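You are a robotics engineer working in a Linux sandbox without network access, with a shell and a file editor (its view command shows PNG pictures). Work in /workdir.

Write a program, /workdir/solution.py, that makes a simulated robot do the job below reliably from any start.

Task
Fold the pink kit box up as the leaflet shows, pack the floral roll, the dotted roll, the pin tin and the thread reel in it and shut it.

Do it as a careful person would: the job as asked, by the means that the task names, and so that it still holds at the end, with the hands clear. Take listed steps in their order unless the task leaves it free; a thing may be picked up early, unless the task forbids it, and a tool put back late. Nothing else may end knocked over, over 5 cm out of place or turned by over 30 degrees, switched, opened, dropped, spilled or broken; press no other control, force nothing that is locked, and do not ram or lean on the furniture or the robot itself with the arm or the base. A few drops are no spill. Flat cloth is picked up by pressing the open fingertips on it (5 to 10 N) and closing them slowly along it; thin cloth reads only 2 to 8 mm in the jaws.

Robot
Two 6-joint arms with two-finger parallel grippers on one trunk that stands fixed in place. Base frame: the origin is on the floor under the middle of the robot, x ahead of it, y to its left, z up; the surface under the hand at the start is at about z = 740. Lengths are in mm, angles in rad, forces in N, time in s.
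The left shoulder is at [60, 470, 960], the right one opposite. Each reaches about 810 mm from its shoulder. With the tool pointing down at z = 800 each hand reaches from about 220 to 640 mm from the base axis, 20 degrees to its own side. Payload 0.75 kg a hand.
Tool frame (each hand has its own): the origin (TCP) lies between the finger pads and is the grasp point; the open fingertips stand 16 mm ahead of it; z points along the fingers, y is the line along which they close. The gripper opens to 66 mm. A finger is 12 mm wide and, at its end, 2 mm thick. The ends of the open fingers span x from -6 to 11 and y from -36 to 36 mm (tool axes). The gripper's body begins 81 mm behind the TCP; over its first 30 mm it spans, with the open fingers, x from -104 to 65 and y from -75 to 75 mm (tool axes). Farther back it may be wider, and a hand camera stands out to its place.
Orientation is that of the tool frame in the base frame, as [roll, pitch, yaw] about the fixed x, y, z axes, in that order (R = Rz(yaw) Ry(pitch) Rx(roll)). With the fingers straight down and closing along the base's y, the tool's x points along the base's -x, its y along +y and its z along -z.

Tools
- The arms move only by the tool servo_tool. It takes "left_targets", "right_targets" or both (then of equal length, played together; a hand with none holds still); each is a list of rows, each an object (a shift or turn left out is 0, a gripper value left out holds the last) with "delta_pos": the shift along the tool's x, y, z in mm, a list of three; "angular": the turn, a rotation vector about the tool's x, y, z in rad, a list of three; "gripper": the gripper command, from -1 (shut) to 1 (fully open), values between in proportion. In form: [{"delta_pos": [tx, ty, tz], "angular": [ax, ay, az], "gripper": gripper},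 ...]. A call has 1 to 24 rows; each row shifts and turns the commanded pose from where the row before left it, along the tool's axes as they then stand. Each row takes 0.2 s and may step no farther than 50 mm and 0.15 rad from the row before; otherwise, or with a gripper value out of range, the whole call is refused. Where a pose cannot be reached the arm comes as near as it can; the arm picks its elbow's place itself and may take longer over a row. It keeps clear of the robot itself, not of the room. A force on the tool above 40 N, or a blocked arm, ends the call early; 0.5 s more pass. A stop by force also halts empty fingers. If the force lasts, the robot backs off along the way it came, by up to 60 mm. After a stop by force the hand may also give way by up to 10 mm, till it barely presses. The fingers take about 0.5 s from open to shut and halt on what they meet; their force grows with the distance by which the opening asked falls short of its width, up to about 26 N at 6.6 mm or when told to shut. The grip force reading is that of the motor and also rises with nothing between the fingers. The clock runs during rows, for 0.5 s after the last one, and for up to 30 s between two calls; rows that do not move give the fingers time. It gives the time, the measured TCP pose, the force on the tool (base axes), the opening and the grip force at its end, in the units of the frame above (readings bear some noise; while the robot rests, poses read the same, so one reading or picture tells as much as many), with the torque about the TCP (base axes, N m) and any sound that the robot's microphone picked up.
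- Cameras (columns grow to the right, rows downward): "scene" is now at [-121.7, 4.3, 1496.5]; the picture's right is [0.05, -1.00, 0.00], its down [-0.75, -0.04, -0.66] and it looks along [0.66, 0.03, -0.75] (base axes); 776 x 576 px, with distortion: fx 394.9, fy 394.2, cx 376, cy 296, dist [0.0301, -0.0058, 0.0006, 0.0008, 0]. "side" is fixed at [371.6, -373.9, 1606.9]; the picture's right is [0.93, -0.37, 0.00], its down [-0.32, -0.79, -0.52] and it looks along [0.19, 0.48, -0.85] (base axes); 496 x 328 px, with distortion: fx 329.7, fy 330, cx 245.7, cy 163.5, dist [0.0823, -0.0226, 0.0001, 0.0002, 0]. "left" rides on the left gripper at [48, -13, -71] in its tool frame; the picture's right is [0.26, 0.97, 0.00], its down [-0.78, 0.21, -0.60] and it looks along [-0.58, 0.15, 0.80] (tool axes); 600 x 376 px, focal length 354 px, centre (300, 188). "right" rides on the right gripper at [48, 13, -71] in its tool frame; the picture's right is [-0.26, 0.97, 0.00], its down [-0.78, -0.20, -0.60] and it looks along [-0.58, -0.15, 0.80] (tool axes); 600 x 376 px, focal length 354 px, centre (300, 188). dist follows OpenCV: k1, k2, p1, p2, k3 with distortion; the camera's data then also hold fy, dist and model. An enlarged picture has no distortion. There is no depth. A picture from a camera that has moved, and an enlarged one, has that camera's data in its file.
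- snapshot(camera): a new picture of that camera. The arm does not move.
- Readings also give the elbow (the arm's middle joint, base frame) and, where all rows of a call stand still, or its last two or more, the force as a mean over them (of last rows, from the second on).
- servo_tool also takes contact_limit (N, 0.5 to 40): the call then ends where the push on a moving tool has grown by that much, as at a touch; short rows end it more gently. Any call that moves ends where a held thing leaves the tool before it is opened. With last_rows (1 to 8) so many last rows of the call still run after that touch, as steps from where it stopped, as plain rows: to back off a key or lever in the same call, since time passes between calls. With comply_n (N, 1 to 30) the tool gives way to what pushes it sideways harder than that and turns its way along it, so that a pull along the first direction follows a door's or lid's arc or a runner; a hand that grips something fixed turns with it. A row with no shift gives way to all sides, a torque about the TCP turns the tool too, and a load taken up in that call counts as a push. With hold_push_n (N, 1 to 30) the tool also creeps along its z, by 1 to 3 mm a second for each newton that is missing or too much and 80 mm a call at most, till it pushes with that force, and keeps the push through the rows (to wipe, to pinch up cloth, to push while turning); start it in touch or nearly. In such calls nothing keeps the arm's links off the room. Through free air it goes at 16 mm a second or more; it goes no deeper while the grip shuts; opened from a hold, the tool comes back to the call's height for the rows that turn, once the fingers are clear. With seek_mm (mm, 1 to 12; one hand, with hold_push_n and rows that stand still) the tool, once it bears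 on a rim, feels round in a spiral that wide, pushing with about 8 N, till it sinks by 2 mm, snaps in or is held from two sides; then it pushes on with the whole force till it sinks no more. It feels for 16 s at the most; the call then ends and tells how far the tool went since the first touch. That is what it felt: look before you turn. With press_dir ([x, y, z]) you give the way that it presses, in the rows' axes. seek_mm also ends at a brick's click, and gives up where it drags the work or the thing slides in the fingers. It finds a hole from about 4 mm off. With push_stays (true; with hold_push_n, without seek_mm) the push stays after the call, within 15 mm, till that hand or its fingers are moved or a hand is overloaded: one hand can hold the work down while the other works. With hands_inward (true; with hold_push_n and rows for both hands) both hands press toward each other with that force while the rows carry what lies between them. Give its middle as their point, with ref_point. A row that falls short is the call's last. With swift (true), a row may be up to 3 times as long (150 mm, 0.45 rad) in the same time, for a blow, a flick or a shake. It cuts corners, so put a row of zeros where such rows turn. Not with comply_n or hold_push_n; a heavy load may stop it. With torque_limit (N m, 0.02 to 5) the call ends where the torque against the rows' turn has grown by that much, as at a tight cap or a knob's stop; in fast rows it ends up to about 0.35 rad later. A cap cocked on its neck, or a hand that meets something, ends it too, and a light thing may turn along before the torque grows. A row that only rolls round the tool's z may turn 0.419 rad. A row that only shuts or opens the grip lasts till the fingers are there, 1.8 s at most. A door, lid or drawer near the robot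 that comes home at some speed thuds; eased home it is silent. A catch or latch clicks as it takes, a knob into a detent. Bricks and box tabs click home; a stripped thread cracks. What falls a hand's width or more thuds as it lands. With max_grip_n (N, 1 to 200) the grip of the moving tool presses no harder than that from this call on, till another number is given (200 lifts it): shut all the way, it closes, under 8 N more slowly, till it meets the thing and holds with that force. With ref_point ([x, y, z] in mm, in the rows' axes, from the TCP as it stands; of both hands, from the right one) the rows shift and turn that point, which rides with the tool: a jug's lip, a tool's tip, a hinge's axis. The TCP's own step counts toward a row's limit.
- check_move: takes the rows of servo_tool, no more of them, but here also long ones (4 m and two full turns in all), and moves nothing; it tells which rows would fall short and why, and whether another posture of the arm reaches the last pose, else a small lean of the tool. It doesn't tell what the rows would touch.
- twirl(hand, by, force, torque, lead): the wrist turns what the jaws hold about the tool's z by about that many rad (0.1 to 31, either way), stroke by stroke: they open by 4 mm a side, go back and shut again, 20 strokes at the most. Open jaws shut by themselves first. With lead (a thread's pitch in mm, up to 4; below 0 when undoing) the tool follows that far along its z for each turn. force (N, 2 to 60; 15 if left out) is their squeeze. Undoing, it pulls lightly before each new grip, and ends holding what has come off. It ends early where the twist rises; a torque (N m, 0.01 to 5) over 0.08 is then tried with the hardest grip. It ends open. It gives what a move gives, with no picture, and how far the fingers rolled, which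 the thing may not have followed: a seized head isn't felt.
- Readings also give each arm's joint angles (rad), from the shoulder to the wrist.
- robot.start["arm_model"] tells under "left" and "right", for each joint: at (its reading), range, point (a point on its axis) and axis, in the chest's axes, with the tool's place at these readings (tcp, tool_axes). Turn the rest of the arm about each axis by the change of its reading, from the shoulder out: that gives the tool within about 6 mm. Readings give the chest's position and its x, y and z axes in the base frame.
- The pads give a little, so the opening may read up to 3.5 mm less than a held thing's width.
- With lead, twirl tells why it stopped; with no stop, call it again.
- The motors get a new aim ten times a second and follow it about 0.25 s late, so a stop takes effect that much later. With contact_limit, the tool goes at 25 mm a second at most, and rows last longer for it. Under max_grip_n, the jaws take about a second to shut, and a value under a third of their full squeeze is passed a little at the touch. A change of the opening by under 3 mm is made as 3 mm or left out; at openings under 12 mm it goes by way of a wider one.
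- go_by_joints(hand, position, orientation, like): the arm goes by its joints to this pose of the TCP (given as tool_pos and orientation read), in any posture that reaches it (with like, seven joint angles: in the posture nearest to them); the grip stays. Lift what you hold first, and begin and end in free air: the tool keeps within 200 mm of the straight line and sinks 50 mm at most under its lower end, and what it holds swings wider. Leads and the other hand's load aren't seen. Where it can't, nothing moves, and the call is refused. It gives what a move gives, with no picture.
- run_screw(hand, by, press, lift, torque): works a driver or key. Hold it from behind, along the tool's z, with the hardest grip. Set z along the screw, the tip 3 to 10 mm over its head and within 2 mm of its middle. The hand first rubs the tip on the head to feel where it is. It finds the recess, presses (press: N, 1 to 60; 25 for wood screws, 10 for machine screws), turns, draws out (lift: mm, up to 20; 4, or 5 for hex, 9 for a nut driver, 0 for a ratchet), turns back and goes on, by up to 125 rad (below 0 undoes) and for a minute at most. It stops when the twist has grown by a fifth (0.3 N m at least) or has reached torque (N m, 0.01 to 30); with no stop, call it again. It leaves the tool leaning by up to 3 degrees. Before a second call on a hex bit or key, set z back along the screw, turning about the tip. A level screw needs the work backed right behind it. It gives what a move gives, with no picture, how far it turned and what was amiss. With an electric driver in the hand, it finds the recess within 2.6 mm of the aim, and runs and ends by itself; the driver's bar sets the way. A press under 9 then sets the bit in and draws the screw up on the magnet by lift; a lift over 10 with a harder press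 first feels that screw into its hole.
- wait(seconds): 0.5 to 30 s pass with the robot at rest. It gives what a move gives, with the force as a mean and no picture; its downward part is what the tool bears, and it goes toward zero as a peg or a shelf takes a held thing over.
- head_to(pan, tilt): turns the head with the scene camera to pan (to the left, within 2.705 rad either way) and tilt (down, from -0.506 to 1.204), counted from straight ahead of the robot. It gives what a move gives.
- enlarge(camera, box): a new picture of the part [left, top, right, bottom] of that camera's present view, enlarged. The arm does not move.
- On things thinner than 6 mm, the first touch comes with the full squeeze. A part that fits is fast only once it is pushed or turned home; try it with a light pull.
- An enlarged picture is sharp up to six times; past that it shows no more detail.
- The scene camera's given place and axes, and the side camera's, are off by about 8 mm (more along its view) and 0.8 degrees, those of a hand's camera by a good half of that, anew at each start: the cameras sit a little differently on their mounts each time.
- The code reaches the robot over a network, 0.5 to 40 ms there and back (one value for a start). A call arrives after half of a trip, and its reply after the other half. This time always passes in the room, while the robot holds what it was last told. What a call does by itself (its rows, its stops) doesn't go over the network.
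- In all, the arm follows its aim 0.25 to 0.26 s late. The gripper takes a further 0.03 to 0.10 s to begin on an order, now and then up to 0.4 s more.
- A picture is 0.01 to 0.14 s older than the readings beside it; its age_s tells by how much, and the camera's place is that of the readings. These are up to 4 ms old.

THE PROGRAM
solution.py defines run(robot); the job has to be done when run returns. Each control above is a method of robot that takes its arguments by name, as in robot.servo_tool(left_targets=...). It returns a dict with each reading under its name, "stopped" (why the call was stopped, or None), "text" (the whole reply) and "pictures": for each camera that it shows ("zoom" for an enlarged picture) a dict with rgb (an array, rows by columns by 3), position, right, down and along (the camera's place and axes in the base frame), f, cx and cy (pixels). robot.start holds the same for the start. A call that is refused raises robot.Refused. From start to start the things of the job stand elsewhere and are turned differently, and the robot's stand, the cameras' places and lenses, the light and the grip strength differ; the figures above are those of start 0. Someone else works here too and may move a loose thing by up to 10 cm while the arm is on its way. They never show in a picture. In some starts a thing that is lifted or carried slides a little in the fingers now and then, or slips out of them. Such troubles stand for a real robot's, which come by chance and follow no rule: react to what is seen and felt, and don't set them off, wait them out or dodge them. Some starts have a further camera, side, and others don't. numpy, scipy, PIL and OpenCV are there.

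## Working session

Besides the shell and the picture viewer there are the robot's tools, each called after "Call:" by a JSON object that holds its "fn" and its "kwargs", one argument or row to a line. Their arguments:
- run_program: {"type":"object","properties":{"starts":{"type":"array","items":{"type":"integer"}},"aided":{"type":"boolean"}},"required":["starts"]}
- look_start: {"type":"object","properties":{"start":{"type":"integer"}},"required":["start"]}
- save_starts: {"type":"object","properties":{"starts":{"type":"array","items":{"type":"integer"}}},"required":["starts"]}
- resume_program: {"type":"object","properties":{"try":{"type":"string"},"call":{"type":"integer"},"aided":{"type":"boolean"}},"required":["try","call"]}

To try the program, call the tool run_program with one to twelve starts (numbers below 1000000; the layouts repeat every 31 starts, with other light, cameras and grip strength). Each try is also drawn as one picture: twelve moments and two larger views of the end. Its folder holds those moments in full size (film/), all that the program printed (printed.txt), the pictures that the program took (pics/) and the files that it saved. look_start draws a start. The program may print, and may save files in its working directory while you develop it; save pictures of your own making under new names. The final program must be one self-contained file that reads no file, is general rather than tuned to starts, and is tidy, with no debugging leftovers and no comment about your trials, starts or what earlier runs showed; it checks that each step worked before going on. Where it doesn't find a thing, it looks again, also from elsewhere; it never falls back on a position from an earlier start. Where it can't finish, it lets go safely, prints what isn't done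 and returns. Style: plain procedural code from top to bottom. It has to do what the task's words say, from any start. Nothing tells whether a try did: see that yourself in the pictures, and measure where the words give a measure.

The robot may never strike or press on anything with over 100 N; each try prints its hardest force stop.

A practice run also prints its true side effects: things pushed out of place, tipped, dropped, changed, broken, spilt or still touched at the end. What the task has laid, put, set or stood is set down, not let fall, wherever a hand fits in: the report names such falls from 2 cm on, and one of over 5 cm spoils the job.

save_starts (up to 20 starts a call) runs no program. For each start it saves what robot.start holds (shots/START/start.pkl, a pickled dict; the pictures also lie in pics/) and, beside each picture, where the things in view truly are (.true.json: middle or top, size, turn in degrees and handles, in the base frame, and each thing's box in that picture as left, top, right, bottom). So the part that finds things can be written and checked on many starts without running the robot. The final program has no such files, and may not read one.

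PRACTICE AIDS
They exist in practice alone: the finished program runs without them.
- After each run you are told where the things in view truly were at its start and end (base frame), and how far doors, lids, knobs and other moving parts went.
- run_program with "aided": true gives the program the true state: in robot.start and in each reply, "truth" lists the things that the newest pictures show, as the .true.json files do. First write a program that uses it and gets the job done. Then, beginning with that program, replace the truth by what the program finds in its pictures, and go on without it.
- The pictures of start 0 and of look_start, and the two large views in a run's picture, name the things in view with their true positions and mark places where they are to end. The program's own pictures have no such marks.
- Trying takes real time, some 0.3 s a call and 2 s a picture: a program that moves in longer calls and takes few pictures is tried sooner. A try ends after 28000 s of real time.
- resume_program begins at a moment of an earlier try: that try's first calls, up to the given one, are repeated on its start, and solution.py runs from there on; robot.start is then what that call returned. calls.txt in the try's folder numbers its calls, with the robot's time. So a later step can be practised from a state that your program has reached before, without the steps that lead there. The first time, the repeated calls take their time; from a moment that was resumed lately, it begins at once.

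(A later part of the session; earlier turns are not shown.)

```bash
cd /workdir/src; cat d_things.py y_run.py z_dbg.py
```

```text
# ---------------------------------------------------------------- the things

# Width, length, height, and the place in the box. A thing's place is its x, y and the azimuth of its length.
THINGS = {'floral roll': (36, 100, 28, (57, 4)), 'dotted roll': (36, 100, 28, (-57, 4)),
          'pin tin': (40, 58, 20, (0, -15)), 'thread reel': (32, 32, 34, (0, 42))}
LEANS = [(lean, sway) for lean in range(0, 46, 5) for sway in (0, 7, -7, 13, -13)]


def solid(name, place, levels=(.02, .2, .5, .8, .98), scale=1.):
    """Points round a thing, at some shares of its height."""
    width, length, height, _ = THINGS[name]
    ring = np.array([heading(az)[:2] for az in range(0, 360, 15)])
    ring, points = np.sign(ring) * abs(ring) ** (1 if width == length else .3) * scale, []
    for level in levels:
        rounding = 13 * ('roll' in name) * (1 - np.sqrt(1 - (2 * level - 1) ** 2))
        outline = ring * (np.array([length, width]) / 2 - rounding) @ rz(rad(place[2]))[:2, :2].T + place[:2]
        points.append(np.c_[outline, np.full(len(ring), TABLE + height * level)])
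    return np.vstack(points)


def thing_colours(name, view):
    """The pixels with the colour that only this thing has, and those that may belong to it besides."""
    red, blue = view.red, view.blue
    own, also = {
        'floral roll': lambda: ((blue - red > .3) & (blue > .15), (blue - red > .14) | (abs(red - .14) < .07) & (abs(blue + .2) < .1)),
        'dotted roll': lambda: ((blue < -.62) & (red > .08) & (red < .42), (red > .08) & (blue < -.25) & (blue < -1.7 * red)),
        'pin tin': lambda: ((red < -.22) & (blue < .05), (red < -.12) & (blue < .05)),
        'thread reel': lambda: (red > .85, (red > .6) | (red > .2) & (blue < -.25) & (blue > -2 * red))}[name]()
    return ndi.binary_opening(own & (view.light > 30)), own | also


def find_in(view, name):
    """A thing's place from a picture, or None: where its colour is densest, its outline is fitted to the colours."""
    width, length, height, _ = THINGS[name]
    p, level, (own, likely) = eye(view)[0], TABLE + height / 2, thing_colours(name, view)
    flatten = lambda rays: p[:2] + rays[:, :2] * (level - p[2]) / np.minimum(rays[:, 2:], -1e-3)
    points = flatten(rays_of(view, np.argwhere(own)[:, ::-1]))
    points = points[(points[:, 0] > S.near - 60) & (points[:, 0] < 720) & (abs(points[:, 1] - S.right - 590) < 590)]
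    points = points[::len(points) // 400 + 1]
    if len(points) < 12:
        return None
    middle = points[np.argmax((norm(points[:, None] - points) < length / 2).sum(1))]
    grid = np.r_[middle, level] + np.mgrid[-120:121, -120:121, :1][..., 0].transpose(1, 2, 0)
    pixels = project(view, grid)
    evidence = ndi.gaussian_filter((1.5 * sample(likely.astype('f4'), pixels) - .5) * in_frame(view, pixels), 2).astype('f4')
    def fit(az):
        shape = np.zeros((141, 141), 'f4')
        outline = (flatten(solid(name, np.r_[middle, az]) - p) - middle + 70)[:, ::-1]
        cv2.fillPoly(shape, [cv2.convexHull(np.round(outline * 8).astype('i4'))], 1, shift=3)
        match = cv2.matchTemplate(evidence, shape / shape.sum(), cv2.TM_CCORR)
        return match.max(), *(middle + np.unravel_index(match.argmax(), match.shape) - 50), az
    rough = max(map(fit, range(0, 180, 6)))[3]
    score, *place = max(map(fit, range(rough - 5, rough + 6)))
    debug('   found', name, np.array(place), 'score %.2f' % score, true_thing(name, np.array(place)))  #D
    return np.array(place) if score > .2 else None


def find_things(names):
    """Find things with the scene camera; look for those that it misses with the hands' cameras."""
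    view = overview()
    keep('things', view)  #D
    places = {name: find_in(view, name) for name in names}
    missing = lambda: [name for name in names if places[name] is None]
    if missing():
        park()
        view = overview()
        places.update({name: find_in(view, name) for name in missing()})
    lookouts = [('right', S.things[name][:2]) for name in missing() if name in S.things]
    for h, (x, y) in lookouts + [('left', S.box[:2]), ('right', (300, -150)), ('right', (480, -200)), ('left', (300, 200))]:
        if not missing():
            break
        for goal in viewpoints(h, np.array([x, y, TABLE]), 2):
            if missing() and attempt(travel, h, goal, 110, 66, 2):
                view = hand_view(h)
                places.update({name: find_in(view, name) for name in missing()})
        park(h)
    if missing():
        raise Unfinished('the %s could not be found' % missing()[0])
    S.things.update(places)


def grasp(place, az, lean, rise=0.):
    """The jaws across a thing that lies along the azimuth az. lean is how far the fingers point that way, and to its left."""
    return touch(np.r_[place[:2], TABLE + 11 + rise], rotv(rad(lean[1]) * heading(az)) @ down(az, lean[0], az))


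def drawn_back(goal, distance=55):
    return goal[0] - distance * goal[1][:, 2], goal[1]


def obstacles(name):
    """Points on the tops of the other things and on the standing parts of the box."""
    rim = rim_now([placed(x) for x in NAMES])[0]
    tops = [solid(x, S.things[x], [.6, .98], scale) for x in S.things if x != name for scale in (1, .5)]
    return np.vstack(tops + [rim[rim[:, 2] > TABLE + 8]])


def intrusion(goal, width, points):
    """How deep points reach into the hand, or into 3 mm round it."""
    x, y, z = ((points - goal[0]) @ goal[1] - TIP).T
    y, back = abs(y), -z
    finger = np.min([5 + .34 * back - abs(x), y - width / 2 + 3, width / 2 + 2.5 + .42 * back - y, back], 0)
    rail, camera = np.min([back - 88, 18 - abs(x), 76 - y], 0), np.min([back - 87 + np.minimum(x, 0) * .3, 62 - x, x + 105, 24 - y], 0)
    return max(0, np.max([finger, rail, camera]) + 3)


def picks(h, name, place, points, leans=LEANS):
    """The best way to take a thing for each lean: cost and azimuth."""
    width, length = THINGS[name][:2]
    ways = {}
    for lean in leans:
        for az in (place[2], place[2] + 180) if width < length else () if lean[1] else range(0, 360, 30):
            goal = grasp(place, az, lean)
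            cost = strain(h, [goal, drawn_back(goal), raised(goal, 60)]) + lean[0] / 25 + abs(lean[1]) / 2.5
            if cost < IMPOSSIBLE:
                cost += min(6, intrusion(goal, width + 20, points) / 2) + 4 * (intrusion(goal, 150, points) > 8)
                ways[lean] = min(ways.get(lean, (np.inf, 0)), (min(cost, IMPOSSIBLE - 1), az))
    return ways


def in_the_way(name, place, margin=0):
    """Whether a thing lies where the box and the hands need the table."""
    u, v, _ = (solid(name, place, [.5]) - [S.station[0], S.station[1], 0]).T
    return bool(np.any((v > -188 - margin) | (abs(u) < 50 + margin) & (v > -250 - margin)))


def plan_aside(name):
    """The best move of a thing to a free place out of the way, or failing that, to one that the right hand can reach."""
    place, points, plans = S.things[name], obstacles(name), []
    others = np.vstack([solid(x, S.things[x], [.5], scale) for x in S.things if x != name for scale in (1, .5)])
    spots = []
    for goal in np.mgrid[270:600:20, -420:60:20, 0:91:90].reshape(3, -1).T.astype(float):
        ring = solid(name, goal, [.5])
        if ring[:, 0].min() < S.near + 12 or ring[:, 1].min() < S.right + 15 or ring[:, 0].max() > S.leaflet[0] - 40:
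            continue
        room = norm(ring[::2, None] - others).min()
        on_box = panel_at(((solid(name, goal, [.5], 1.3) - spot(0, 0)) @ rz(S.box[2]))[:, :2]).any()
        if room > 14 and not on_box:
            cost = max(0, 35 - room) / 8 + norm(goal[:2] - place[:2]) / 200 + (goal[2] == 0) + max(0, goal[0] - 500) / 100
            spots.append((cost + 8 * in_the_way(name, goal, 12), goal))
    spots.sort(key=lambda x: x[0])
    for h in ('right', 'left'):
        for lean, (cost, az) in sorted(picks(h, name, place, points).items(), key=lambda x: x[1])[:3]:
            for extra, goal in spots if h == 'left' else [x for x in spots if not in_the_way(name, x[1], 12)]:
                goal = goal * [1, 1, -SIGN[h]]
                put = grasp(goal, goal[2], lean)
                awkward = strain(h, [put, raised(put, 60)])
                if awkward < IMPOSSIBLE and strain('right', [grasp(goal, abs(goal[2]), (30, 0))]) < IMPOSSIBLE:
                    plans.append((cost + extra + awkward + intrusion(put, 50, points) + 2 * (h == 'left'), h, az, lean, goal, 0))
                    break
        if plans:
            break
    return min(plans, key=lambda x: x[0], default=None)


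def plan_into_box(name):
    """The best move of a thing straight to its place in the box."""
    goal, points, plans = np.r_[spot(*THINGS[name][3])[:2], deg(S.box[2]) + 90], obstacles(name), []
    for lean, (cost, az) in picks('right', name, S.things[name], points, [(lean, 0) for lean in range(10, 41, 5)]).items():
        put = grasp(goal, goal[2], lean, CARD)
        awkward = strain('right', [put, raised(put, 70)])
        if awkward < IMPOSSIBLE:
            plans.append((cost + awkward + intrusion(put, THINGS[name][0] + 8, points) / 2, 'right', az, lean, goal, CARD))
    return min(plans, key=lambda x: x[0], default=None)


def take(h, name, az, lean):
    """Check from close by that a thing is still where it was seen, and grip it."""
    place, width = S.things[name], THINGS[name][0]
    goal, body = grasp(place, az, lean), solid(name, place)
    lookouts = [(goal[0] + shift, goal[1]) for shift in ([0, 0, 100], [45, 0, 100], [0, -60, 100], [0, 60, 100], [0, -110, 130], [0, 110, 130])]
    covered = lambda x: hidden(eye(S.scene)[0], body, balls(h, ik(h, *x), 60)).mean() + (strain(h, [x]) >= IMPOSSIBLE)
    travel(h, min(lookouts, key=covered), width=min(64, width + 22))
    now = find_in(scene_view(body, 70), name)
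    if now is None:
        now = find_in(hand_view(h), name)
    turn = 0 if now is None or name == 'thread reel' else (now[2] - place[2] + 90) % 180 - 90
    if now is None or norm(now[:2] - place[:2]) > 15 or abs(turn) > 15:
        raise Stopped('the %s has moved' % name)
    goal = grasp(now, az + turn, lean)
    play({h: line(aimed(h), drawn_back(goal)) + line(drawn_back(goal), goal, 16)}, 1)
    if pose(h)[0][2] - goal[0][2] > 9:
        raise Stopped('something is under the fingers')
    trim(h)
    jaws(h, 0, 6, max_grip_n=13)
    debug('   grip %.1f' % opening(h))  #D
    if abs(opening(h) - width + 1) > 6:
        raise Stopped('the %s is not between the fingers' % name)


def shift(name, plan):
    """Take a thing, carry it low, and set it down."""
    _, h, az, lean, goal, floor = plan
    debug('shift', name, h, 'cost %.1f az %.0f lean %s to' % (plan[0], az, lean), goal)  #D
    park(other(h))
    take(h, name, az, lean)
    width, put = opening(h), grasp(goal, goal[2], lean, floor)
    walled = floor or any(panel_at(((np.linspace(aimed(h)[0], put[0], 12) - spot(0, 0)) @ rz(S.box[2]))[:, :2]))
    S.carrying = True
    for _ in range(3):
        try:
            travel(h, raised(put, 12), put[0][2] - TABLE + (64 if walled else 48), still=1)
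            trim(h)
            go(h, put, 5, 1)
            break
        except Stopped:
            if opening(h) < width - 8:
                raise
    S.carrying = False
    S.things[name] = goal
    debug('   let go at %.1f' % opening(h), pose(h)[0] - aimed(h)[0])  #D
    jaws(h, width + 9, 3, max_grip_n=200)
    go(h, raised(put, 75), 15)


def clear_station():
    """Move the things out of the way of the box and the hands."""
    for _ in range(16):
        find_things(list(THINGS))
        names = [name for name in THINGS if in_the_way(name, S.things[name])]
        if not names:
            return park()
        plans = [(plan, name) for name in names for plan in [plan_aside(name)] if plan]
        if not plans:
            break
        plan, name = min(plans, key=lambda x: x[0][0])
        attempt(shift, name, plan)
        park(plan[1])
    raise Unfinished('the things could not be moved out of the way')


def packed(name, tolerance):
    """Whether a thing lies inside the box, about at its place."""
    place = S.things[name]
    u, v, _ = ((solid(name, place, [.5]) - spot(0, 0)) @ rz(S.box[2])).T
    return abs(u).max() < 104 and v.min() > -72 and v.max() < 78 and norm(place[:2] - spot(*THINGS[name][3])[:2]) < tolerance


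def pack():
    """Put the things in the box, one by one, and see that each has arrived."""
    look()
    for name in THINGS:
        for tries in range(8):
            find_things([name])
            if packed(name, 15 if tries < 4 else 200):
                break
            plan = plan_into_box(name) or plan_aside(name)
            if plan:
                attempt(shift, name, plan)
                park(plan[1])
                look()
        else:
            raise Unfinished('the %s could not be put in the box' % name)


# ---------------------------------------------------------------- the job

def begin(robot):
    S.robot, S.r, S.clicks, S.carrying = robot, robot.start, 0, False
    S.cal, S.knowledge = np.zeros(30), np.diag(DOUBT ** -2.)
    S.box, S.ang, S.bent = np.array([400., 250., 0.]), dict.fromkeys(NAMES, 0.), set()
    S.keep = .6         # the share of a fold that the card keeps when it is let go
    S.leaflet, S.things = (np.inf, 0., 0.), {}
    S.adrift = set()    # the hands whose commanded pose fell short of what they were told
    S.cmd, S.aim, S.way, S.wrench, S.trim, S.seat = {}, {}, {}, {}, {}, {}
    for h in HANDS:
        (p, R), picture = pose(h), robot.start['pictures'][h]
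        S.seat[h] = R.T @ (picture['position'] - p), R.T @ axes_of(picture)
    take_over()


STEPS = [(survey, 'finding the box'), (fold_sides, 'raising the sides'), (fold_ears, 'turning the ears in'),
         (fold_front, 'folding the front wall'), (fold_wings, "folding the lid's wings and flap"),
         (pack, 'packing the things'), (shut_lid, 'shutting the lid')]


def run(robot):
    begin(robot)
    for k, (work, _) in enumerate(STEPS):
        try:
            work()
            checkpoint(work.__name__)  #D
        except (Unfinished, Stopped) as why:
            back_off()
            print('Gave up, as %s. Not done: %s.' % (why, ', '.join(text for _, text in STEPS[k:])))
            return
    print('The box is folded, packed and shut.')


import pickle, time, sys
np.set_printoptions(precision=1, suppress=True, linewidth=180)
G = SimpleNamespace(calls=0, truth={}, looks=0, said={}, t0=time.time(), dry=False)
def debug(*a):
    with open('log.txt', 'a') as f: print(*a, file=f)
def listen(name, r):
    G.calls += 1
    if r.get('truth') and r.get('pictures'):
        if name == 'enlarge': G.truth = {}
        G.truth.update({t['name'].replace('pink kit box ', ''): t for t in r['truth']})
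    if r.get('heard'): debug('  HEARD', r['heard'])
    for l in r.get('text', '').splitlines():
        key = re.sub(r'[-0-9.]+', '', l)[:60]
        if not re.match(r'(left|right)(_| joints)|clock|chest|head|heard', l) and name in ('servo_tool', 'go_by_joints') and G.said.setdefault(key, 0) < 2:
            G.said[key] += 1; debug('  TEXT c%d' % G.calls, l[:230])
def audit(paths): pass
def short(k): return k.replace('left ', 'L').replace('right ', 'R').replace('front ear', 'fe').replace('back ear', 'be').replace('lid wing', 'wg').replace('inner wall', 'inner').replace('front wall', 'front').replace('back wall', 'back').replace('wall top', 'top').replace('lid flap', 'flap')
def compare(moved):
    T = G.truth; b = T.get('pink kit box')
    s = 'c%d t%.0f box %.0f %.0f %.1f' % (G.calls, S.r.get('clock', 0), *S.box[:2], deg(S.box[2]))
    if b: s += ' (%+.0f %+.0f %+.0f)' % (*(S.box[:2] - b['centre'][:2]), deg(wrap(S.box[2] - rad(b['yaw']))))
    for k in NAMES:
        t = T.get(k, {}).get('now'); bad = bool(t is not None and abs(t - S.ang[k]) > 3)
        if k in moved or bad: s += ' %s=%.0f' % (short(k), S.ang[k]) + ('' if t is None else '(%.0f%s)' % (t, '!' * bad))
    debug('  ' + s)
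def state(): return {k: v for k, v in vars(S).items() if k not in ('robot', 'r', 'scene')}
def slim(v):
    return SimpleNamespace(**{k: (x.astype('f2') if k in ('red', 'blue', 'light', 'flush', 'pink') else x) for k, x in vars(v).items()})
def record(views, moved, reaches):
    G.looks += 1
    if RECORD: pickle.dump(dict(S=state(), views=[slim(v) for v in views], moved=moved, reaches=reaches, truth=G.truth), open('look%03d_%d.pkl' % (G.looks, G.calls), 'wb'))
def keep(name, view): pickle.dump(dict(S=state(), view=slim(view), truth=G.truth), open('%s_%d.pkl' % (name, G.calls), 'wb'))
def checkpoint(name):
    d = state(); d['scene'] = SimpleNamespace(**{k: x for k, x in vars(S.scene).items() if np.size(x) < 1000}); d['calls'] = G.calls; d['clock'] = S.r.get('clock', 0)
    pickle.dump(d, open('ck_%s.pkl' % name, 'wb'))
    debug('== %s done: call %d, clock %.0f, real %.0f |' % (name, G.calls, S.r.get('clock', 0), time.time() - G.t0), ' '.join('%s=%.0f' % (short(k), a) for k, a in S.ang.items() if abs(a) > 1))
BLOBS = []
def restore(robot):
    import base64, zlib
    ds = [pickle.loads(zlib.decompress(base64.b64decode(b))) for b in BLOBS]
    d = min(ds, key=lambda d: abs(d['clock'] - robot.start.get('clock', d['clock'])))
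    G.calls = d.pop('calls'); d.setdefault('adrift', set()); vars(S).update(d); S.robot = robot; S.r = robot.start
    if 'left_tool_pos' not in S.r: call('wait', seconds=.5)
RECORD = 1
PEEK = 1
def true_thing(name, x):
    t = G.truth.get(name)
    return '(%+.0f %+.0f %+.0f z%.0f tilt %s)' % (*(x[:2] - t['centre'][:2]), (x[2] - t['yaw']) % 180 - 90, t['centre'][2], t['tilt']) if t else ''
def boxed(p): return (p - spot(0, 0)) @ rz(S.box[2])
def show(h, tag, side, foot, az):
    p, R = pose(h); out = heading(az); t = deg(np.arcsin(R[:, 2] @ out)); I = footing(h, side, az, t) - foot; f = -np.array(S.r[h + '_force'])
    debug('   %s | t%.1f w%.1f g%.0f l%.0f z%.0f I(%.1f %.1f) foot %.1f' % (tag, t, opening(h), S.r[h + '_gripper_force'], -f @ out, -f[2], I @ out, I[2], foot[2] - 743))
def peek(name):
    if not PEEK or not S.robot.start.get('truth'): return
    F, t = placed(name); c = t + F[:, :2] @ PANELS[name][1]
    px = project(S.scene, c); a = 95 * S.scene.focal[0] / norm(c - S.scene.p)
    call('enlarge', camera='scene', box=[int(max(0, px[0] - 1.35 * a)), int(max(0, px[1] - a)), int(px[0] + 1.35 * a), int(px[1] + a)])
    debug('     peek c%d' % G.calls, ' '.join('%s=%.0f' % (short(k), t['now']) for k, t in sorted(G.truth.items()) if abs(t.get('now', 0)) > .9))
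def note(h, tag):
    p, R = pose(h); debug('   %s w%.1f g%.0f F' % (tag, opening(h), S.r[h + '_gripper_force']), np.array(S.r[h + '_force']), 'off', p - aimed(h)[0], 'tip', boxed(p + R @ TIP))
    peek('wall top' if S.ang['lid flap'] < 20 else 'lid flap')
def guarded(f):
    def g(robot):
        import traceback
        try: f(robot)
        except Exception: debug(traceback.format_exc()[-900:]); print('CRASH')
    return g
```

```bash
cd /workdir/src; cat e_fold.py
```

```text
# ---------------------------------------------------------------- folding with one hand

PRESS = 21.         # N with which the inner fingertip holds the card down
TILT = 44.          # how far the hand tips in one stroke, at most


def inner_tip(side, w, t):
    return TIP - [0, side * (w / 2 + (2.5 if t > 0 else 0)), 0]


def stance(side, foot, az, t, w, press=0., pull=0., width=None):
    """The hand stands on its inner fingertip at foot. The other finger is w further out toward az, raised by the tilt t."""
    at = foot - heading(az) * (2.5 if t > 0 else 0)
    return touch(at, down(az - 90 * side, t, az), -press * UP - pull * heading(az), width, inner_tip(side, w, t))


def footing(h, side, az, t):
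    """Where the inner fingertip stands."""
    p, R = pose(h)
    return p + R @ inner_tip(side, opening(h), t) + heading(az) * (2.5 if t > 0 else 0)


def reach_of(name):
    """From a panel's crease to its outer edge; the wall top counts with the inner wall."""
    _, pivot, out, outline = PANELS[name]
    return 50.8 if name == 'wall top' else np.max((np.array(outline) - pivot) @ out)


def choose_foot(h, name, inside, stances, shunned=()):
    """Where along a crease to stand, so far inside it, and on which finger, for a list of tilts and openings."""
    _, (u, v), (du, dv), _ = PANELS[name]
    az, spread, options = azimuth(along(du, dv)), 25 if 'side' in name or 'flap' in name else 11, []
    for k in range(-2, 3):
        foot = spot(u - du * inside + dv * k * spread, v - dv * inside - du * k * spread, CARD)
        for side in (1, -1):
            poses = [stance(side, foot, az, t, w) for t, w in stances]
            cost = strain(h, poses + [raised(poses[-1], 60)]) + abs(k) / 5 + list(shunned).count(k) / 2
            options.append((cost + IMPOSSIBLE * (foot[0] < S.near + 5 and S.near > 255), k, side, foot, az))
    return min(options, key=lambda x: x[0])


def stand_on(h, side, foot, az, t, w):
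    """Bring the inner fingertip down on the card; gives where it stands."""
    travel(h, stance(side, foot + 62 * UP, az, t, w), 95, w)
    go(h, stance(side, foot + 5 * UP, az, t, w), 16, 1)
    trim(h)
    play({h: [stance(side, foot + 2 * UP, az, t, w), stance(side, foot, az, t, w, 6), stance(side, foot, az, t, w, 11)]}, 1)
    S.trim[h][2] = 0
    height = footing(h, side, az, t)[2]
    if height > foot[2] + 8:
        raise Stopped('the fingertip stands too high')
    return np.r_[foot[:2], height]


def grazing_tilt(h, side, foot, az, w):
    """The tilt at which the outer fingertip all but touches the table, felt by standing on that finger."""
    tip, at, R = TIP + [0, side * (w / 2 + 2.5), 0], foot + heading(az) * (w + 2.5), down(az - 90 * side, -6, az)
    play({h: [touch(at + UP, R, tip=tip)] + [touch(at - CARD * UP, R, -f * UP, tip=tip) for f in (6, 11)]}, 1)
    p, R = pose(h)
    tilt = -deg(np.arcsin((foot[2] - (p + R @ tip)[2] - .4) / (w + 2.5)))
    debug('   grazing %.1f' % tilt)  #D
    return np.clip(tilt, -4.5, -.5)


def bear_down(h, side, foot, az, t, w):
    """Load the inner fingertip. Gives the force to ask for, so that the arm reads as it should."""
    play({h: [stance(side, foot, az, t, w, press) for press in (8, PRESS)]}, 2)
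    debug('   bears %.0f' % S.r[h + '_force'][2])  #D
    return PRESS + np.clip(PRESS + 7 - S.r[h + '_force'][2], -5, 9)


def step_off(h, side, foot, az, t):
    """Open the jaws, take the load off and rise to where the hand's camera looks down along the crease."""
    S.trim[h] = np.zeros(3)
    path = [stance(side, foot, az, t, w, PRESS, 0, w) for w in ramp(opening(h), 65.5, 6)]
    path += [stance(side, foot, az, t, 65.5, press) for press in (8, 0)]
    path += [stance(side, foot + z * UP - heading(az) * x, az, t, 65.5) for x, z in ((0, 4), (3, 11), (8, 27), (10, 48))]
    lookouts = [stance(side, foot + 105 * UP - heading(az) * 10, az, tilt, 65.5) for tilt in (8, 20, t)]
    lookout = min(lookouts, key=lambda x: strain(h, [x]) >= IMPOSSIBLE)
    play({h: path + line(path[-1], lookout, 25)}, 1, max_grip_n=200)


def edge_from_foot(length, d, a, t):
    """A panel's outer edge at the angle a, from the inner fingertip d inside its crease: along the jaws, and up the fingers."""
    a, t = rad(a), rad(t)
    x, z = length * np.cos(a) + 1.5 * np.sin(a) + d, length * np.sin(a) - 1.5 * np.cos(a) - 1.5
    return x * np.cos(t) + z * np.sin(t), z * np.cos(t) - x * np.sin(t)


def stroke(h, name, goal, hold, shunned):
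    """Fold a panel further up, to the angle goal at most.

    One fingertip holds the card down inside the crease. The other finger bites on the panel's edge and lifts it as
    the hand tips. A panel that is steep enough is then pushed on by the jaws till it lies against that finger."""
    length, a = reach_of(name), max(0, S.ang[name])
    steep = a > 36 and goal > 112
    top = min(TILT, goal - 93) if steep else TILT
    d = min(58.5 - length * np.cos(rad(a)), 14 if a < 20 else 22)
    w = edge_from_foot(length, d, a, -3)[0]
    wide = min(65.5, w + 6)
    level = -2.2 if a < 6 else -1.7
    def lift(d):
        angles, depth = np.arange(0, 135, .5), edge_from_foot(length, d, a, level)[1]
        way = [(t, angles[np.argmin(abs(edge_from_foot(length, d, angles, t)[1] - depth) + 99 * (angles > t + 75))])
               for t in ramp(level + 2, top, 3.5)]
        return [(t, edge_from_foot(length, d, x, t)[0]) for k, (t, x) in enumerate(way) if k < 6 or x <= goal]
    cost, k, side, foot, az = choose_foot(h, name, d, [(level, wide)] + lift(d)[::-4][::-1], shunned)
    debug('stroke', name, 'from %.0f goal %.0f cost %.1f at %d' % (a, goal, cost, k))  #D
    shunned.append(k)
    if cost >= IMPOSSIBLE:
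        raise Stopped('the %s is out of reach' % name)
    foot = stand_on(h, side, foot, az, 0 if a < 3 else level, wide)
    if a < 3:
        level = grazing_tilt(h, side, foot, az, wide)
    press = bear_down(h, side, foot, az, level, wide)
    at = lambda t, w, width=None: stance(side, foot, az, t, w, press, 5 if a < 12 else 3, width)
    play({h: [at(level, wide), at(level, w, w - 5)]}, 4, max_grip_n=7)
    show(h, 'bite %.1f' % w, side, foot, az)  #D
    d += np.clip(opening(h) - w, -4, 3)
    way = lift(d)
    if a < 12:
        w = min(opening(h), w + 3)
        play({h: [at(level + t, w, w - 9) for t in (0, 0, .4, .8, 1.3, 2)]}, 1, max_grip_n=14)
        play({h: [at(t, w) for t, w in way[:5]]})
        show(h, 'lift', side, foot, az)  #D
        if S.r[h + '_gripper_force'] > 3:
            play({h: [at(t, w, w - 10) for t, w in way[5:]]}, 1, max_grip_n=11)
    else:
        if steep:
            way += [(top, w) for w in ramp(way[-1][1], edge_from_foot(length, d, top + 84, top)[0], 3)]
        play({h: [at(t, w, max(12, w - 7)) for t, w in way]}, 1, max_grip_n=10)
    show(h, 'top %.1f' % way[-1][1], side, foot, az)  #D
    if hold and (steep or S.r[h + '_gripper_force'] > 3):
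        call('wait', seconds=hold)
    peek(name)  #D
    t = deg(np.arcsin(aimed(h)[1][:, 2] @ heading(az)))
    step_off(h, side, np.r_[footing(h, side, az, t)[:2], foot[2]], az, t)


def fold_over(h, name, goal, hold, shunned):
    """Fold a steep panel right over. The inner fingertip stands beyond its reach; the outer one leads it down."""
    length, a = reach_of(name), S.ang[name]
    d = min(length + 5, 61 - length * np.cos(rad(a)))
    arc = [(d + 28 * np.cos(x) + 1.5 * np.sin(x), 28 * np.sin(x) - 1.5 * np.cos(x) - 2.5) for x in rad(ramp(72, goal, 6))]
    way = through([(0, 65), (azimuth(arc[0]), min(65, np.hypot(*arc[0]) + max(0, 85 - a) / 4))], [5, 4])
    way += [(azimuth(tip), np.hypot(*tip)) for tip in arc[1:]]
    cost, k, side, foot, az = choose_foot(h, name, d, way[::3], shunned)
    debug('fold over', name, 'from %.0f goal %.0f cost %.1f at %d' % (a, goal, cost, k))  #D
    shunned.append(k)
    if cost >= IMPOSSIBLE:
        raise Stopped('the %s is out of reach' % name)
    foot = stand_on(h, side, foot, az, 0, 65.5)
    press = bear_down(h, side, foot, az, 0, 65.5)
    at = lambda t, w, width=None: stance(side, foot, az, t, w, press, 0, width)
    play({h: [at(t, w, w - 2) for t, w in way]}, 2, max_grip_n=200)
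    show(h, 'over', side, foot, az)  #D
    call('wait', seconds=hold)
    peek(name)  #D
    play({h: [at(t, w, w) for t, w in way[:np.argmax([t for t, _ in way]) - 1:-2]]})
    step_off(h, side, foot, az, 33)


def raise_panel(name, least, best):
    """Work a side, a wing or the flap up with the left hand till it stays at the angle least or more; best is the aim."""
    shunned = []
    for _ in range(12):
        a = S.ang[name]
        if a >= least:
            return
        if name not in SIDES:
            bring_to_station(20)
        goal = best / S.keep
        if 'wing' in name and a >= 47:
            goal = min(goal, 172)
            done = attempt(fold_over, 'left', name, goal, 10, shunned)
        else:
            goal = min(goal, TILT + 93)
            done = attempt(stroke, 'left', name, goal + 14 * ('flap' in name), 10 * (a > 36 and 'flap' not in name), shunned)
        look({name: (max(0, a - 12), min(130, a + 70))}, ['left'])
        if S.ang[name] > a + 10:
            shunned.clear()
        if done and a > 36 and S.ang[name] > max(a + 10, 62) and 'flap' not in name:
            S.keep = np.clip(S.ang[name] / goal, .5, .85)
    if S.ang[name] < least - 8:
        raise Unfinished('the %s would not stay up' % name)


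# ---------------------------------------------------------------- sliding the box

def side_grip(name, v, r, lean, flip, angle=None, box=None):
    """The jaws across a raised side, r from its crease; the fingers lean along the wall."""
    F, t = placed(name, {name: angle or S.ang[name]}, box)
    s = PANELS[name][2][0]
    z, y = F @ [-s * np.cos(rad(lean)), np.sin(rad(lean)), 0], flip * F[:, 2]
    return touch(t + F @ [s * (101.5 + r), v, 0], np.stack([np.cross(y, z), y, z], 1))


def grip_card(h, above, goal):
    """Come down round a standing panel and shut the jaws on it."""
    travel(h, above, width=36)
    go(h, goal, 14, 1)
    trim(h)
    jaws(h, 0, 4, max_grip_n=200)
    debug('   card %.1f' % opening(h), pose(h)[0] - aimed(h)[0])  #D
    if not .7 < opening(h) < 7:
        raise Stopped('no card between the fingers')


def slides(station):
    """Ways for the box to a station, as lists of places: straight, or with a turn where there is room, whole or half."""
    start, middle = S.box, lambda yaw: rz(yaw)[:2, :2] @ [0, 63]
    for turn in {-start[2], -start[2] + 2 * np.pi * np.sign(start[2]) * (abs(start[2]) > 2.4)}:
        goal = np.r_[station, start[2] + turn]
        yield 0, [start, goal]
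        for at in np.mgrid[320:481:40, 120:401:40].reshape(2, -1).T:
            spin = [np.r_[at - middle(yaw), yaw] for yaw in np.linspace(start[2], goal[2], 7)]
            yield 0, [start] + spin + [goal]
            if abs(turn) > .7:
                yield 1500, [start] + spin[:4]


def slide_is_clear(boxes):
    """Whether the box stays on the table and off the things and the leaflet."""
    things = np.vstack([solid(name, place, [.5], 1.25) for name, place in S.things.items()])
    flat, (front, right, left) = np.vstack([x[3] for x in PANELS.values()]), S.leaflet
    risks = []
    for box in boxes:
        x, y = (flat @ rz(box[2])[:2, :2].T + box[:2]).T
        touched = panel_at(((things - [*box[:2], 0]) @ rz(box[2]))[:, :2]) > 0
        risks.append([touched.sum(), np.max((x - front + 15) * (y > right) * (y < left)), S.near + 45 - x.mean(), S.near + 30 - box[0]])
    return np.all(risks <= np.maximum(risks[0], 0))


def slide_box(station):
    """Take a raised side by its faces and slide the box toward a station."""
    ways = sorted(((extra + norm(np.diff(way, axis=0) * [1, 1, 60]).sum(), way) for extra, way in slides(station)), key=lambda x: x[0])
    grips = [(name, v, lean, flip) for name in SIDES if S.ang[name] > 55 for v in (0, 45, -45) for lean in (0, -20) for flip in (1, -1)]
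    options = []
    for length, way in ways:
        boxes = through(way, [20, 20, .075])
        if len(options) < 12 and slide_is_clear(boxes):
            poses = lambda name, v, lean, flip: [side_grip(name, v, 24, lean, flip, box=box) for box in boxes[:-1:4] + boxes[-1:]]
            cost, grip = min((strain('left', poses(*grip)) + abs(grip[1]) / 90 - grip[2] / 30, grip) for grip in grips)
            options += [(cost + length / 200, grip, boxes)] * int(cost < IMPOSSIBLE)
    if not options:
        raise Unfinished('there is no way to slide the box to where both hands reach it')
    cost, (name, v, lean, flip), boxes = min(options, key=lambda x: x[0])
    debug('slide cost %.1f' % cost, name, v, lean, flip, len(boxes), boxes[len(boxes) // 2], boxes[-1])  #D
    grip_card('left', side_grip(name, v, 62, lean, flip), side_grip(name, v, 24, lean, flip))
    path = [side_grip(name, v, 24, lean, flip, box=box) for box in boxes]
    try:
        play({'left': path}, 2)
    finally:
        p, R = aimed('left')
        S.box = boxes[np.argmin([norm(x[0] - p) + 50 * norm(logv(R.T @ x[1])) for x in path])]
    jaws('left', 45)
    play({'left': [side_grip(name, v, r, lean, flip) for r in (35, 55, 85, 120)]}, 1)


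def bring_to_station(slack=18, aside=0):
    """See that the box lies square to the robot where both hands reach it, or so far to the left, with the table clear."""
    station = S.station + [0, aside]
    for _ in range(6):
        S.box[2] = wrap(S.box[2])
        if norm(S.box[:2] - station) < slack and abs(S.box[2]) < rad(slack / 3):
            return
        clear_station()
        attempt(slide_box, station)
        look({name: (S.ang[name] - 14, S.ang[name] + 14) for name in SIDES if S.ang[name] > 55}, ['left'])
        park()
    raise Unfinished('the box could not be brought to where both hands reach it')


def fold_sides():
    """Raise the side that is easier to reach, then the other; the box can be slid by a raised side."""
    S.station = np.array([np.clip(S.near + 102, 400, 408), 60.])
    def effort(name):
        cost, _, _, foot, _ = choose_foot('left', name, 14, [(-3, 65), (20, 55), (TILT, 50)])
        return cost + abs(norm(foot[:2] - shoulder('left')[:2]) - 380) / 100
    first, second = sorted(SIDES, key=effort)
    raise_panel(first, 68, 86)
    checkpoint('side1')  #D
    debug('effort', effort(first), effort(second))  #D
    if effort(second) > 3.2:
        bring_to_station(30, 170)
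    raise_panel(second, 68, 86)
    checkpoint('side2')  #D
    clear_station()
    bring_to_station(9)
```

```bash
cd /workdir/src; cat f_two.py g_lid.py
```

```text
# ---------------------------------------------------------------- the ears

def clamp_side(h, name, v, leans, force=18., flips=(1, -1)):
    """Hold a raised side by its faces and press it on the table."""
    cost, lean, flip = min((strain(h, [side_grip(name, v, r, lean, flip) for r in (20, 62)]) + k / 2, lean, flip)
                           for k, lean in enumerate(leans) for flip in flips)
    debug('clamp', name, 'cost %.1f' % cost, lean, flip)  #D
    p, R = side_grip(name, v, 20, lean, flip)[:2]
    grip_card(h, side_grip(name, v, 62, lean, flip), (p, R))
    play({h: [touch(p + R @ TIP, R, -f * UP) for f in np.linspace(0, force, 4)]}, 1)
    return lambda angle: side_grip(name, v, 20, lean, flip, angle)[:2]


def ear_path(name, R, angles):
    """The shut fingers lead an ear round its crease."""
    _, (u, v), (_, out), _ = PANELS[name]
    finger = np.array([[x * (5 + .34 * s), y * (2.55 + .42 * s), -s] for x in (1, -1) for y in (1, -1) for s in (0, 20)]) @ R.T
    path = []
    for a in angles:
        F, t = placed(name, {name: a})
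        path.append(touch(t + F @ [np.sign(u) * 126.5, v + out * 33, -CARD / 2 - np.max(finger @ F[:, 2])], R, 2 * F[:, 2]))
    return path


def sweep_ear(h, name, goal):
    """Lead an ear round to the angle goal, let the crease set, and come away."""
    start, az = S.ang[name] - 28, azimuth(spot(*PANELS[name][1]) - shoulder(h))
    def cost(R):
        path = ear_path(name, R, np.linspace(start, goal, 6))
        return strain(h, path + [raised(path[3], 70)]) + 3 * (1 + R[2, 2]) + max(0, 60 - gap(h, path)) / 10
    R = min((down(az + yaw, lean, az + sway) for yaw in (0, 30, -30, 60, -60, 90, -90)
             for lean, sway in ((0, 0), (10, 0), (20, 0), (30, 0), (20, 30 * -SIGN[h]), (30, 30 * -SIGN[h]))), key=cost)
    debug('ear', name, 'goal %.0f cost %.1f lean %.0f' % (goal, cost(R), deg(np.arccos(-R[2, 2]))))  #D
    travel(h, ear_path(name, R, [start])[0], width=0, still=1)
    trim(h)
    play({h: ear_path(name, R, ramp(start, goal, 9))}, 1)
    call('wait', seconds=10)
    peek(name)  #D
    path = ear_path(name, R, ramp(goal, goal * S.keep - 14, 10))
    above = raised(path[-1], 60)
    play({h: path + line(path[-1], above, 20) + line(above, (above[0] + along(0, 50 * SIGN[h], 25), R))})


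def fold_ear(name, least, best):
    """One hand holds the side, the other turns its ear in."""
    h, side = 'left' if 'back' in name else 'right', PANELS[name][0]
    clamp_side(other(h), side, *((-55, (42, 48)) if h == 'left' else (15, (-25, -32))))
    goal = best / S.keep - (4 if h == 'left' else 10)
    for _ in range(3):
        if S.ang[name] < least:
            sweep_ear(h, name, min(goal, 160))
            S.ang[name] = best
            look({name: (0, 125)}, HANDS)
            goal += np.clip(best - S.ang[name], 0, 10) * (S.ang[name] > 55)
    lift_off(other(h), 70, 36)


def fold_ears():
    calibrate('right', 4)
    for name, best in (('left back ear', 89), ('right back ear', 91), ('right front ear', 89), ('left front ear', 89)):
        for _ in range(4):
            if S.ang[name] < 78 and not attempt(fold_ear, name, 78, best):
                park()
                look({name: (0, 125), PANELS[name][0]: (55, 110)})
                bring_to_station()
        if S.ang[name] < 70:
            raise Unfinished('the %s would not stay in' % name)
        if name.endswith('right back ear'):
            park('right')


# ---------------------------------------------------------------- the front

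FRONT = ('front wall', 'wall top', 'inner wall')


def straddle(v, z, lean, w, finger, force=(0, 0), width=None, u=-22):
    """The right hand with its jaws along v, w apart. One finger (+1 inner, -1 outer) has its tip at v, z."""
    yaw = deg(S.box[2])
    R = rotv(along(rad(lean), 0)) @ down(yaw, np.interp(lean, [6, 28], [30, 0]), yaw)
    return touch(spot(u, v, z), R, along(0, *force), width, TIP + [0, finger * w / 2, 0])


def hold_base():
    """The left hand presses the box's floor on the table."""
    az = deg(S.box[2]) - 100
    R, at = down(az + 45, 40, az), spot(0, 48, CARD + 3.2)
    travel('left', touch(at + 8 * UP, R), 120, 0, 1)
    trim('left')
    play({'left': [touch(at + 3 * UP, R)] + [touch(at, R, -f * UP) for f in np.linspace(0, 21, 5)]}, 1)


def scoop_front():
    """The right hand's outer finger goes under the front's lifted edge and scoops it up till the front wall stands."""
    hold_base()
    way = [(-184, 2.5, 38, 0), (-165, 2.5, 38, 1), (-157, 18, 38, 1), (-142, 36, 36, 1), (-118, 44, 32, 3), (-95, 44, 29, 5), (-81, 41, 28, 5)]
    travel('right', straddle(-184, 11, 38, 65, -1), width=66, still=1)
    trim('right')
    play({'right': [straddle(v, z, lean, 65, -1, (f, 0)) for v, z, lean, f in through(way, [6, 5, 5])]}, 1)
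    call('wait', seconds=6)
    peek('front wall')  #D
    back = [(-80, 41, 28), (-120, 50, 30), (-175, 72, 35), (-195, 80, 35)]
    play({'right': [straddle(v, z, lean, 65, -1) for v, z, lean in through(back, [9, 9, 5])]})
    lift_off('left', 100)


def roll_step(wall, roll, lean, radius, squeeze):
    """The inner fingertip on the inner wall, which is rolled over by an angle; the outer finger backs the front wall."""
    top = min(66, roll / 2)
    angles = dict(zip(FRONT, (wall, top, roll - top)))
    F, t = placed('inner wall', angles, np.zeros(3))
    tip, normal = (t + F @ [0, -128.4 - radius, -CARD / 2])[1:], F[1:, 2]
    F, t = placed('front wall', angles, np.zeros(3))
    corner, face = (t + F @ [0, -123, -CARD / 2])[1:], F[1:, 2]
    out, up = -heading(lean)[:2], heading(lean + 90)[:2]
    tip = tip + out * 2.5 * (normal @ out < 0)
    w = min(56, max((corner - tip) @ face / (out @ face), (corner - tip) @ (out - .11 * up))) if roll > 50 else 56
    force = normal * np.interp(roll, [15, 30, 120], [50, 150, 250]) / radius
    return straddle(tip[0], tip[1] - TABLE, lean, w, 1, (max(force[0], 0), force[1]), w - squeeze, np.interp(roll, [20, 120], [-22, -38]))


def pinch(lean, w=10, width=None, force=(2, 0)):
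    """The right hand's jaws low down round the double wall, well to the left, to leave room for the other hand."""
    return straddle(-78.5, 15, lean, w, -1, force, width, -38)


def roll_in():
    """The left hand holds a side upright, as a stop for the front wall. The right rolls the inner wall over and pinches it in."""
    h, wall, roll = 'right', S.ang['front wall'], S.ang['wall top'] + S.ang['inner wall']
    grip = clamp_side('left', 'right side', 20, (-28,), 21, (1,))
    play({'left': [touch(p + R @ TIP, R, along(-3, 0, -21)) for p, R in map(grip, ramp(S.ang['right side'], 94, 4))]}, 1)
    way = [(89, 60, 35, 35, 0), (89, 90, 35, 36, 0), (89, 120, 25, 36, 2), (89, 150, 5, 35, 3)]
    if roll < 60:
        way = [(wall - 12, roll, 35, 30, 0), (89, max(20, roll), 35, 32, 0)] + way
        first = roll_step(*way[0])
        path = line((first[0] + along(0, -22, 0), first[1]), first, 8)
    else:
        way = [(89, min(roll, 115), 32, 36, 0)] + way[2:]
        path = [straddle(v, 26, 42, 65, -1, (6 * (v > -100), 0), 65) for v in ramp(-150, -79, 6)]
        path += line(path[-1], roll_step(*way[0]), 4, path[-1][2])
    travel(h, path[0], width=path[0][3] or 56, still=1)
    trim(h)
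    play({h: path + [roll_step(*x) for x in through(way, [5, 8, 5, 5])]}, 1, max_grip_n=200)
    note(h, 'rolled')  #D
    play({h: [pinch(lean, 26) for lean in (0, -5)]}, 1)
    play({h: [pinch(lean, w, w - 8) for lean, w in ((-3, 22), (0, 18), (2, 15), (2, 8))]}, 2)
    for _ in range(4):
        note(h, 'pinched')  #D
        if opening(h) < 11:
            return
        play({h: [pinch(lean, opening(h)) for lean in (-3, -7, -2, 3, 7)]}, 2)
    raise Stopped('the inner wall sticks')


def on_wall_top(v, z, force=0):
    """The left hand's shut fingers over the wall top, beside the right hand."""
    yaw = deg(S.box[2])
    return touch(spot(80, v, z), down(yaw + 55, 23, yaw - 90), along(0, -force / 8, -force), 0)


def press_wall_top(v):
    """The left hand presses on the wall top, while the right one rocks its pinch and eases it, by turns."""
    play({'left': line(aimed('left'), on_wall_top(v, 70), 25)}, 1)
    S.ang.update(zip(FRONT, (90, 66, 114)))
    read_box([scene_view(np.vstack(outlines())), hand_view('left')], {}, (20, 10, 6, 3))
    compare({})  #D
    play({'left': [on_wall_top(v, z) for z in (63, 58)]}, 1)
    trim('left')
    play({'left': [on_wall_top(v, 53)] + [on_wall_top(v, 49, force) for force in (3, 10, 18, 25)]}, 1)
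    note('left', 'pressed')  #D
    rock = lambda lean, width=0: pinch(lean, 10, width, (1, -3))
    for _ in range(5):
        if S.clicks or pose('left')[0][2] < aimed('left')[0][2] - 7:
            break
        play({'right': [rock(lean) for lean in (1, 1, -2, -5)]}, 1, max_grip_n=200)
        note('right', 'rocked')  #D
        play({'right': [rock(lean) for lean in (-5, -5, -5, -5, -2, 1)]}, max_grip_n=5)
        note('right', 'eased')  #D
    play({'right': [rock(-2, 13 if S.clicks else 0)]}, 2, max_grip_n=200)
    play({'left': [on_wall_top(v, 49, 27 if S.clicks else 22)]}, 3)
    note('left', 'done')  #D
    play({'left': [on_wall_top(v, 49, force) for force in (16, 6, 0)] + [on_wall_top(v, 58)]})


def lock_front():
    """Roll the inner wall in and press it down till its tabs click into their slots."""
    S.clicks = 0
    roll_in()
    play({'right': [pinch(0, force=(0, -1))]}, 1)
    lift_off('left', 45, 36)
    S.trim['left'] = np.zeros(3)
    for v in (-71, -73, -69, -71):
        try:
            press_wall_top(v)
        except Stopped:
            jaws('right', 0, 3, max_grip_n=200)
            go('left', raised(aimed('left'), 30))
        if S.clicks:
            break
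    go('left', (aimed('left')[0] + along(0, 20, 30), aimed('left')[1]))
    go('left', (aimed('left')[0] + along(-20, 150, 30), aimed('left')[1]))
    play({'right': [pinch(0, 10, 40, (0, 0))]}, 2, max_grip_n=200)
    go('right', raised(aimed('right'), 90), 22)


def fold_front():
    """Lift the front's edge, scoop the front wall up, and roll the inner wall in till its tabs click."""
    bring_to_station()
    shunned, presses, S.bent = [], 0, set(SIDES + FRONT)
    for _ in range(16):
        wall, top, inner = (S.ang[name] for name in FRONT)
        if wall > 80 and top + inner > 150 and (S.clicks or presses > 3):
            S.ang.update({**dict(zip(FRONT, (89.5, 85, 94))), 'left front ear': 90, 'right front ear': 90})
            S.bent.clear()
            return
        bring_to_station(24)
        if wall > 30:
            checkpoint('raised%d' % _)  #D
            presses += attempt(lock_front)
            S.ang.update(zip(FRONT, (89, 85, 94) if S.clicks else (52, 38, 70)))
            park()
            look(dict(zip(FRONT, [(30, 100), (0, 100), (0, 115)])))
        elif 51 * np.sin(rad(wall + top)) + 45 * np.sin(rad(wall)) + 44 * np.sin(rad(inner)) > 3.5:
            attempt(scoop_front)
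            look(dict(zip(FRONT, [(0, 90), (0, 40), (0, 30)])), ['right'])
        else:
            park('left')
            attempt(stroke, 'right', 'wall top', 32, 8, shunned)
            look({'wall top': (0, 24)}, ['right'])
    raise Unfinished('the front wall would not lock')


def fold_wings():
    """The wings must stand in past upright. The flap stays half open, so that it will press on the front wall."""
    for name in ('left lid wing', 'right lid wing'):
        raise_panel(name, 92, 100)
    raise_panel('lid flap', 44, 54)
    park()


# ---------------------------------------------------------------- the lid

def flap_grip(grip, wall, lid, r=20, width=None):
    """The jaws across the lid's flap, r from its crease."""
    u, lean, flip = grip
    F, t = placed('lid flap', {'back wall': wall, 'lid': lid})
    z, y = F @ [np.sin(rad(lean)), -np.cos(rad(lean)), 0], flip * F[:, 2]
    return touch(t + F @ [u, 264.7 + r, 0], np.stack([np.cross(y, z), y, z], 1), width=width)


def lid_push(wall, lid, r, force, lean):
    """The open left hand's rear fingertip on the outside of the lid, r from its crease."""
    F, t = placed('lid', {'back wall': wall, 'lid': lid})
    yaw, tip = deg(S.box[2]), TIP + [0, 32.5 + 2.5 * (wall + lid + lean > 180), 0]
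    return touch(t + F @ [15, 121.4 + r, -CARD / 2], down(yaw, lean, yaw - 90), force * F[:, 2], 65, tip)


def corner_grip(lid, r=52, lean=None, w=None, force=3.):
    """The left hand's front fingertip on the lid, r from its crease, and its rear one behind the back wall."""
    F, t = placed('lid', {'back wall': 90, 'lid': lid}, np.zeros(3))
    _, v, z = t + F @ [0, 121.4 + r, -CARD / 2] - TABLE * UP
    if lean is None:
        lean, w = azimuth((78 - v, z - 36)), np.hypot(78 - v, z - 36)
    yaw = deg(S.box[2])
    return touch(spot(15, v, z), down(yaw, lean, yaw - 90), force * along(*F[:, 2]), w, TIP - [0, w / 2 + 1, 0])


def front_finger(v, z, lean=58, force=(0, 0)):
    """The right hand in front of the box, its shut fingers pointing at it; their upper edge ends at v, z."""
    yaw = deg(S.box[2])
    return touch(spot(-15, v, z), down(yaw, lean, yaw + 90), along(0, *force), 0, TIP + [0, 2.5, 0])


def hold_front():
    travel('right', front_finger(-58, 60), 130, 0, 1)
    trim('right')
    play({'right': [front_finger(-58, 54)] + [front_finger(-58, 51, force=(0, -f)) for f in (0, 7, 14, 21)]}, 1)


def lift_lid():
    """Lift the lid by its flap, so that it stays high enough for a finger to get under it."""
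    h, way = 'left', through([(S.ang['back wall'], S.ang['lid']), (S.ang['back wall'] + 10, 6), (58, 12)], [4, 4])
    grips = [(u, lean, flip) for u in (-20, 0, 20, -40) for lean in (0, 15, 30) for flip in (1, -1)]
    grip = min(grips, key=lambda g: strain(h, [flap_grip(g, *x) for x in way[::4]]) + g[1] / 20 + abs(g[0]) / 100)
    grip_card(h, flap_grip(grip, *way[0], 55), flap_grip(grip, *way[0]))
    play({h: [flap_grip(grip, *x) for x in way]}, 1)
    call('wait', seconds=4)
    rest = 58 * S.keep - 6, 2
    play({h: [flap_grip(grip, *x) for x in through([way[-1], rest], [6, 6])]})
    play({h: [flap_grip(grip, *rest, r, 40) for r in (20, 20, 20, 35, 55, 75)]})


def swing_lid():
    """Push the lid over from behind, then take its corner with the back wall between the fingers, half shut."""
    h, wall, lid = 'left', S.ang['back wall'], S.ang['lid']
    if wall + lid < 60:
        way = [(wall - 6, lid, 185, 0), (wall - 6, lid, 125, 0), (wall + 10, lid, 125, 2), (75, 12, 125, 2), (90, 20, 125, 2)]
    else:
        way = [(wall - 18, lid, 185, 0), (wall - 12, lid, 125, 0), (90, min(lid, 45), 125, 2)]
    way += [(90, 45, 120, 2), (90, 46, 56, 3)]
    path = [lid_push(*x, 52) for x in through(way, [5, 5, 15])] + [lid_push(*way[-1], lean) for lean in (48, 44)]
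    corner = [corner_grip(*x) for x in through([(46, 118, 38, 65), (52, 80, 30, 65), (60, 52, 23, 65), (60, 52, 36, 65)], [4, 8, 5, 15])]
    travel(h, path[0], 160 if wall + lid < 60 else 290, 65, 1)
    trim(h)
    play({h: path}, 1)
    peek('lid')  #D
    play({h: corner + [corner_grip(60)]}, 1)


def tuck_flap():
    """The right hand comes over the flap and draws it in behind the front wall; the left presses the lid home."""
    h, lag = 'right', np.clip(S.ang['back wall'] + S.ang['lid'] - 150, -8, 10)
    leave = [front_finger(-58, 51, force=(0, -10)), front_finger(-58, 51), front_finger(-75, 58), front_finger(-100, 62)]
    play({h: leave + [front_finger(*x) for x in ((-114, 80, 50), (-112, 110, 40), (-92, 118, 32), (-81, 112, 28))]}, 1)
    trim(h)
    play({'left': [corner_grip(68 - lag)]}, 1)
    peek('lid flap')  #D
    for v, z, force in ((-81, 88, (.5, -1)), (-72, 72, (3, -1)), (-64, 60, (4, -1)), (-63, 53, (5, 0))):
        goal = front_finger(v, z, 28, force)
        play({h: line(aimed(h), goal, 4, goal[2])}, 1)
        note(h, 'draw')  #D
    for lid, force in ((74, 6), (78, 10)):
        play({'left': [corner_grip(lid - lag, force=force)]}, 2)
        note(h, 'lower')  #D
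    play({h: [front_finger(v, z, 28, (f, 0)) for v, z, f in ((-63, 53, 2), (-68, 54, 0), (-82, 60, 0), (-110, 75, 0), (-140, 110, 0))]})
    press_lid()


def press_lid():
    for lid, force in ((82, 10), (86, 10), (90, 14), (90, 19)):
        play({'left': [corner_grip(lid, force=force)]}, 2)
    note('left', 'pressed')  #D
    call('wait', seconds=12)
    play({'left': [corner_grip(90, 52, 10, 65, force) for force in (12, 6, 0)]}, 1)
    lift_off('left', 190)


def close_lid():
    hold_front()
    for _ in range(3):
        if S.ang['back wall'] + S.ang['lid'] < 14:
            lift_lid()
            look({'back wall': (0, 50)}, ['left'])
    checkpoint('lifted')  #D
    swing_lid()
    S.ang.update({'back wall': 90, 'lid': 62})
    look({'lid': (40, 85)})
    checkpoint('half')  #D
    tuck_flap()
    S.ang.update({'back wall': 88, 'lid': 93, 'lid flap': 85})


def shut_lid():
    S.bent |= {'back wall', 'lid', 'lid flap'}
    for _ in range(4):
        attempt(close_lid)
        park(height=260)
        call('wait', seconds=5)
        look({'lid': (0, 104), 'back wall': (0, 100)}, ['right'])
        if S.ang['back wall'] > 80 and S.ang['back wall'] + S.ang['lid'] > 174:
            return
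    raise Unfinished('the lid would not stay shut')
```

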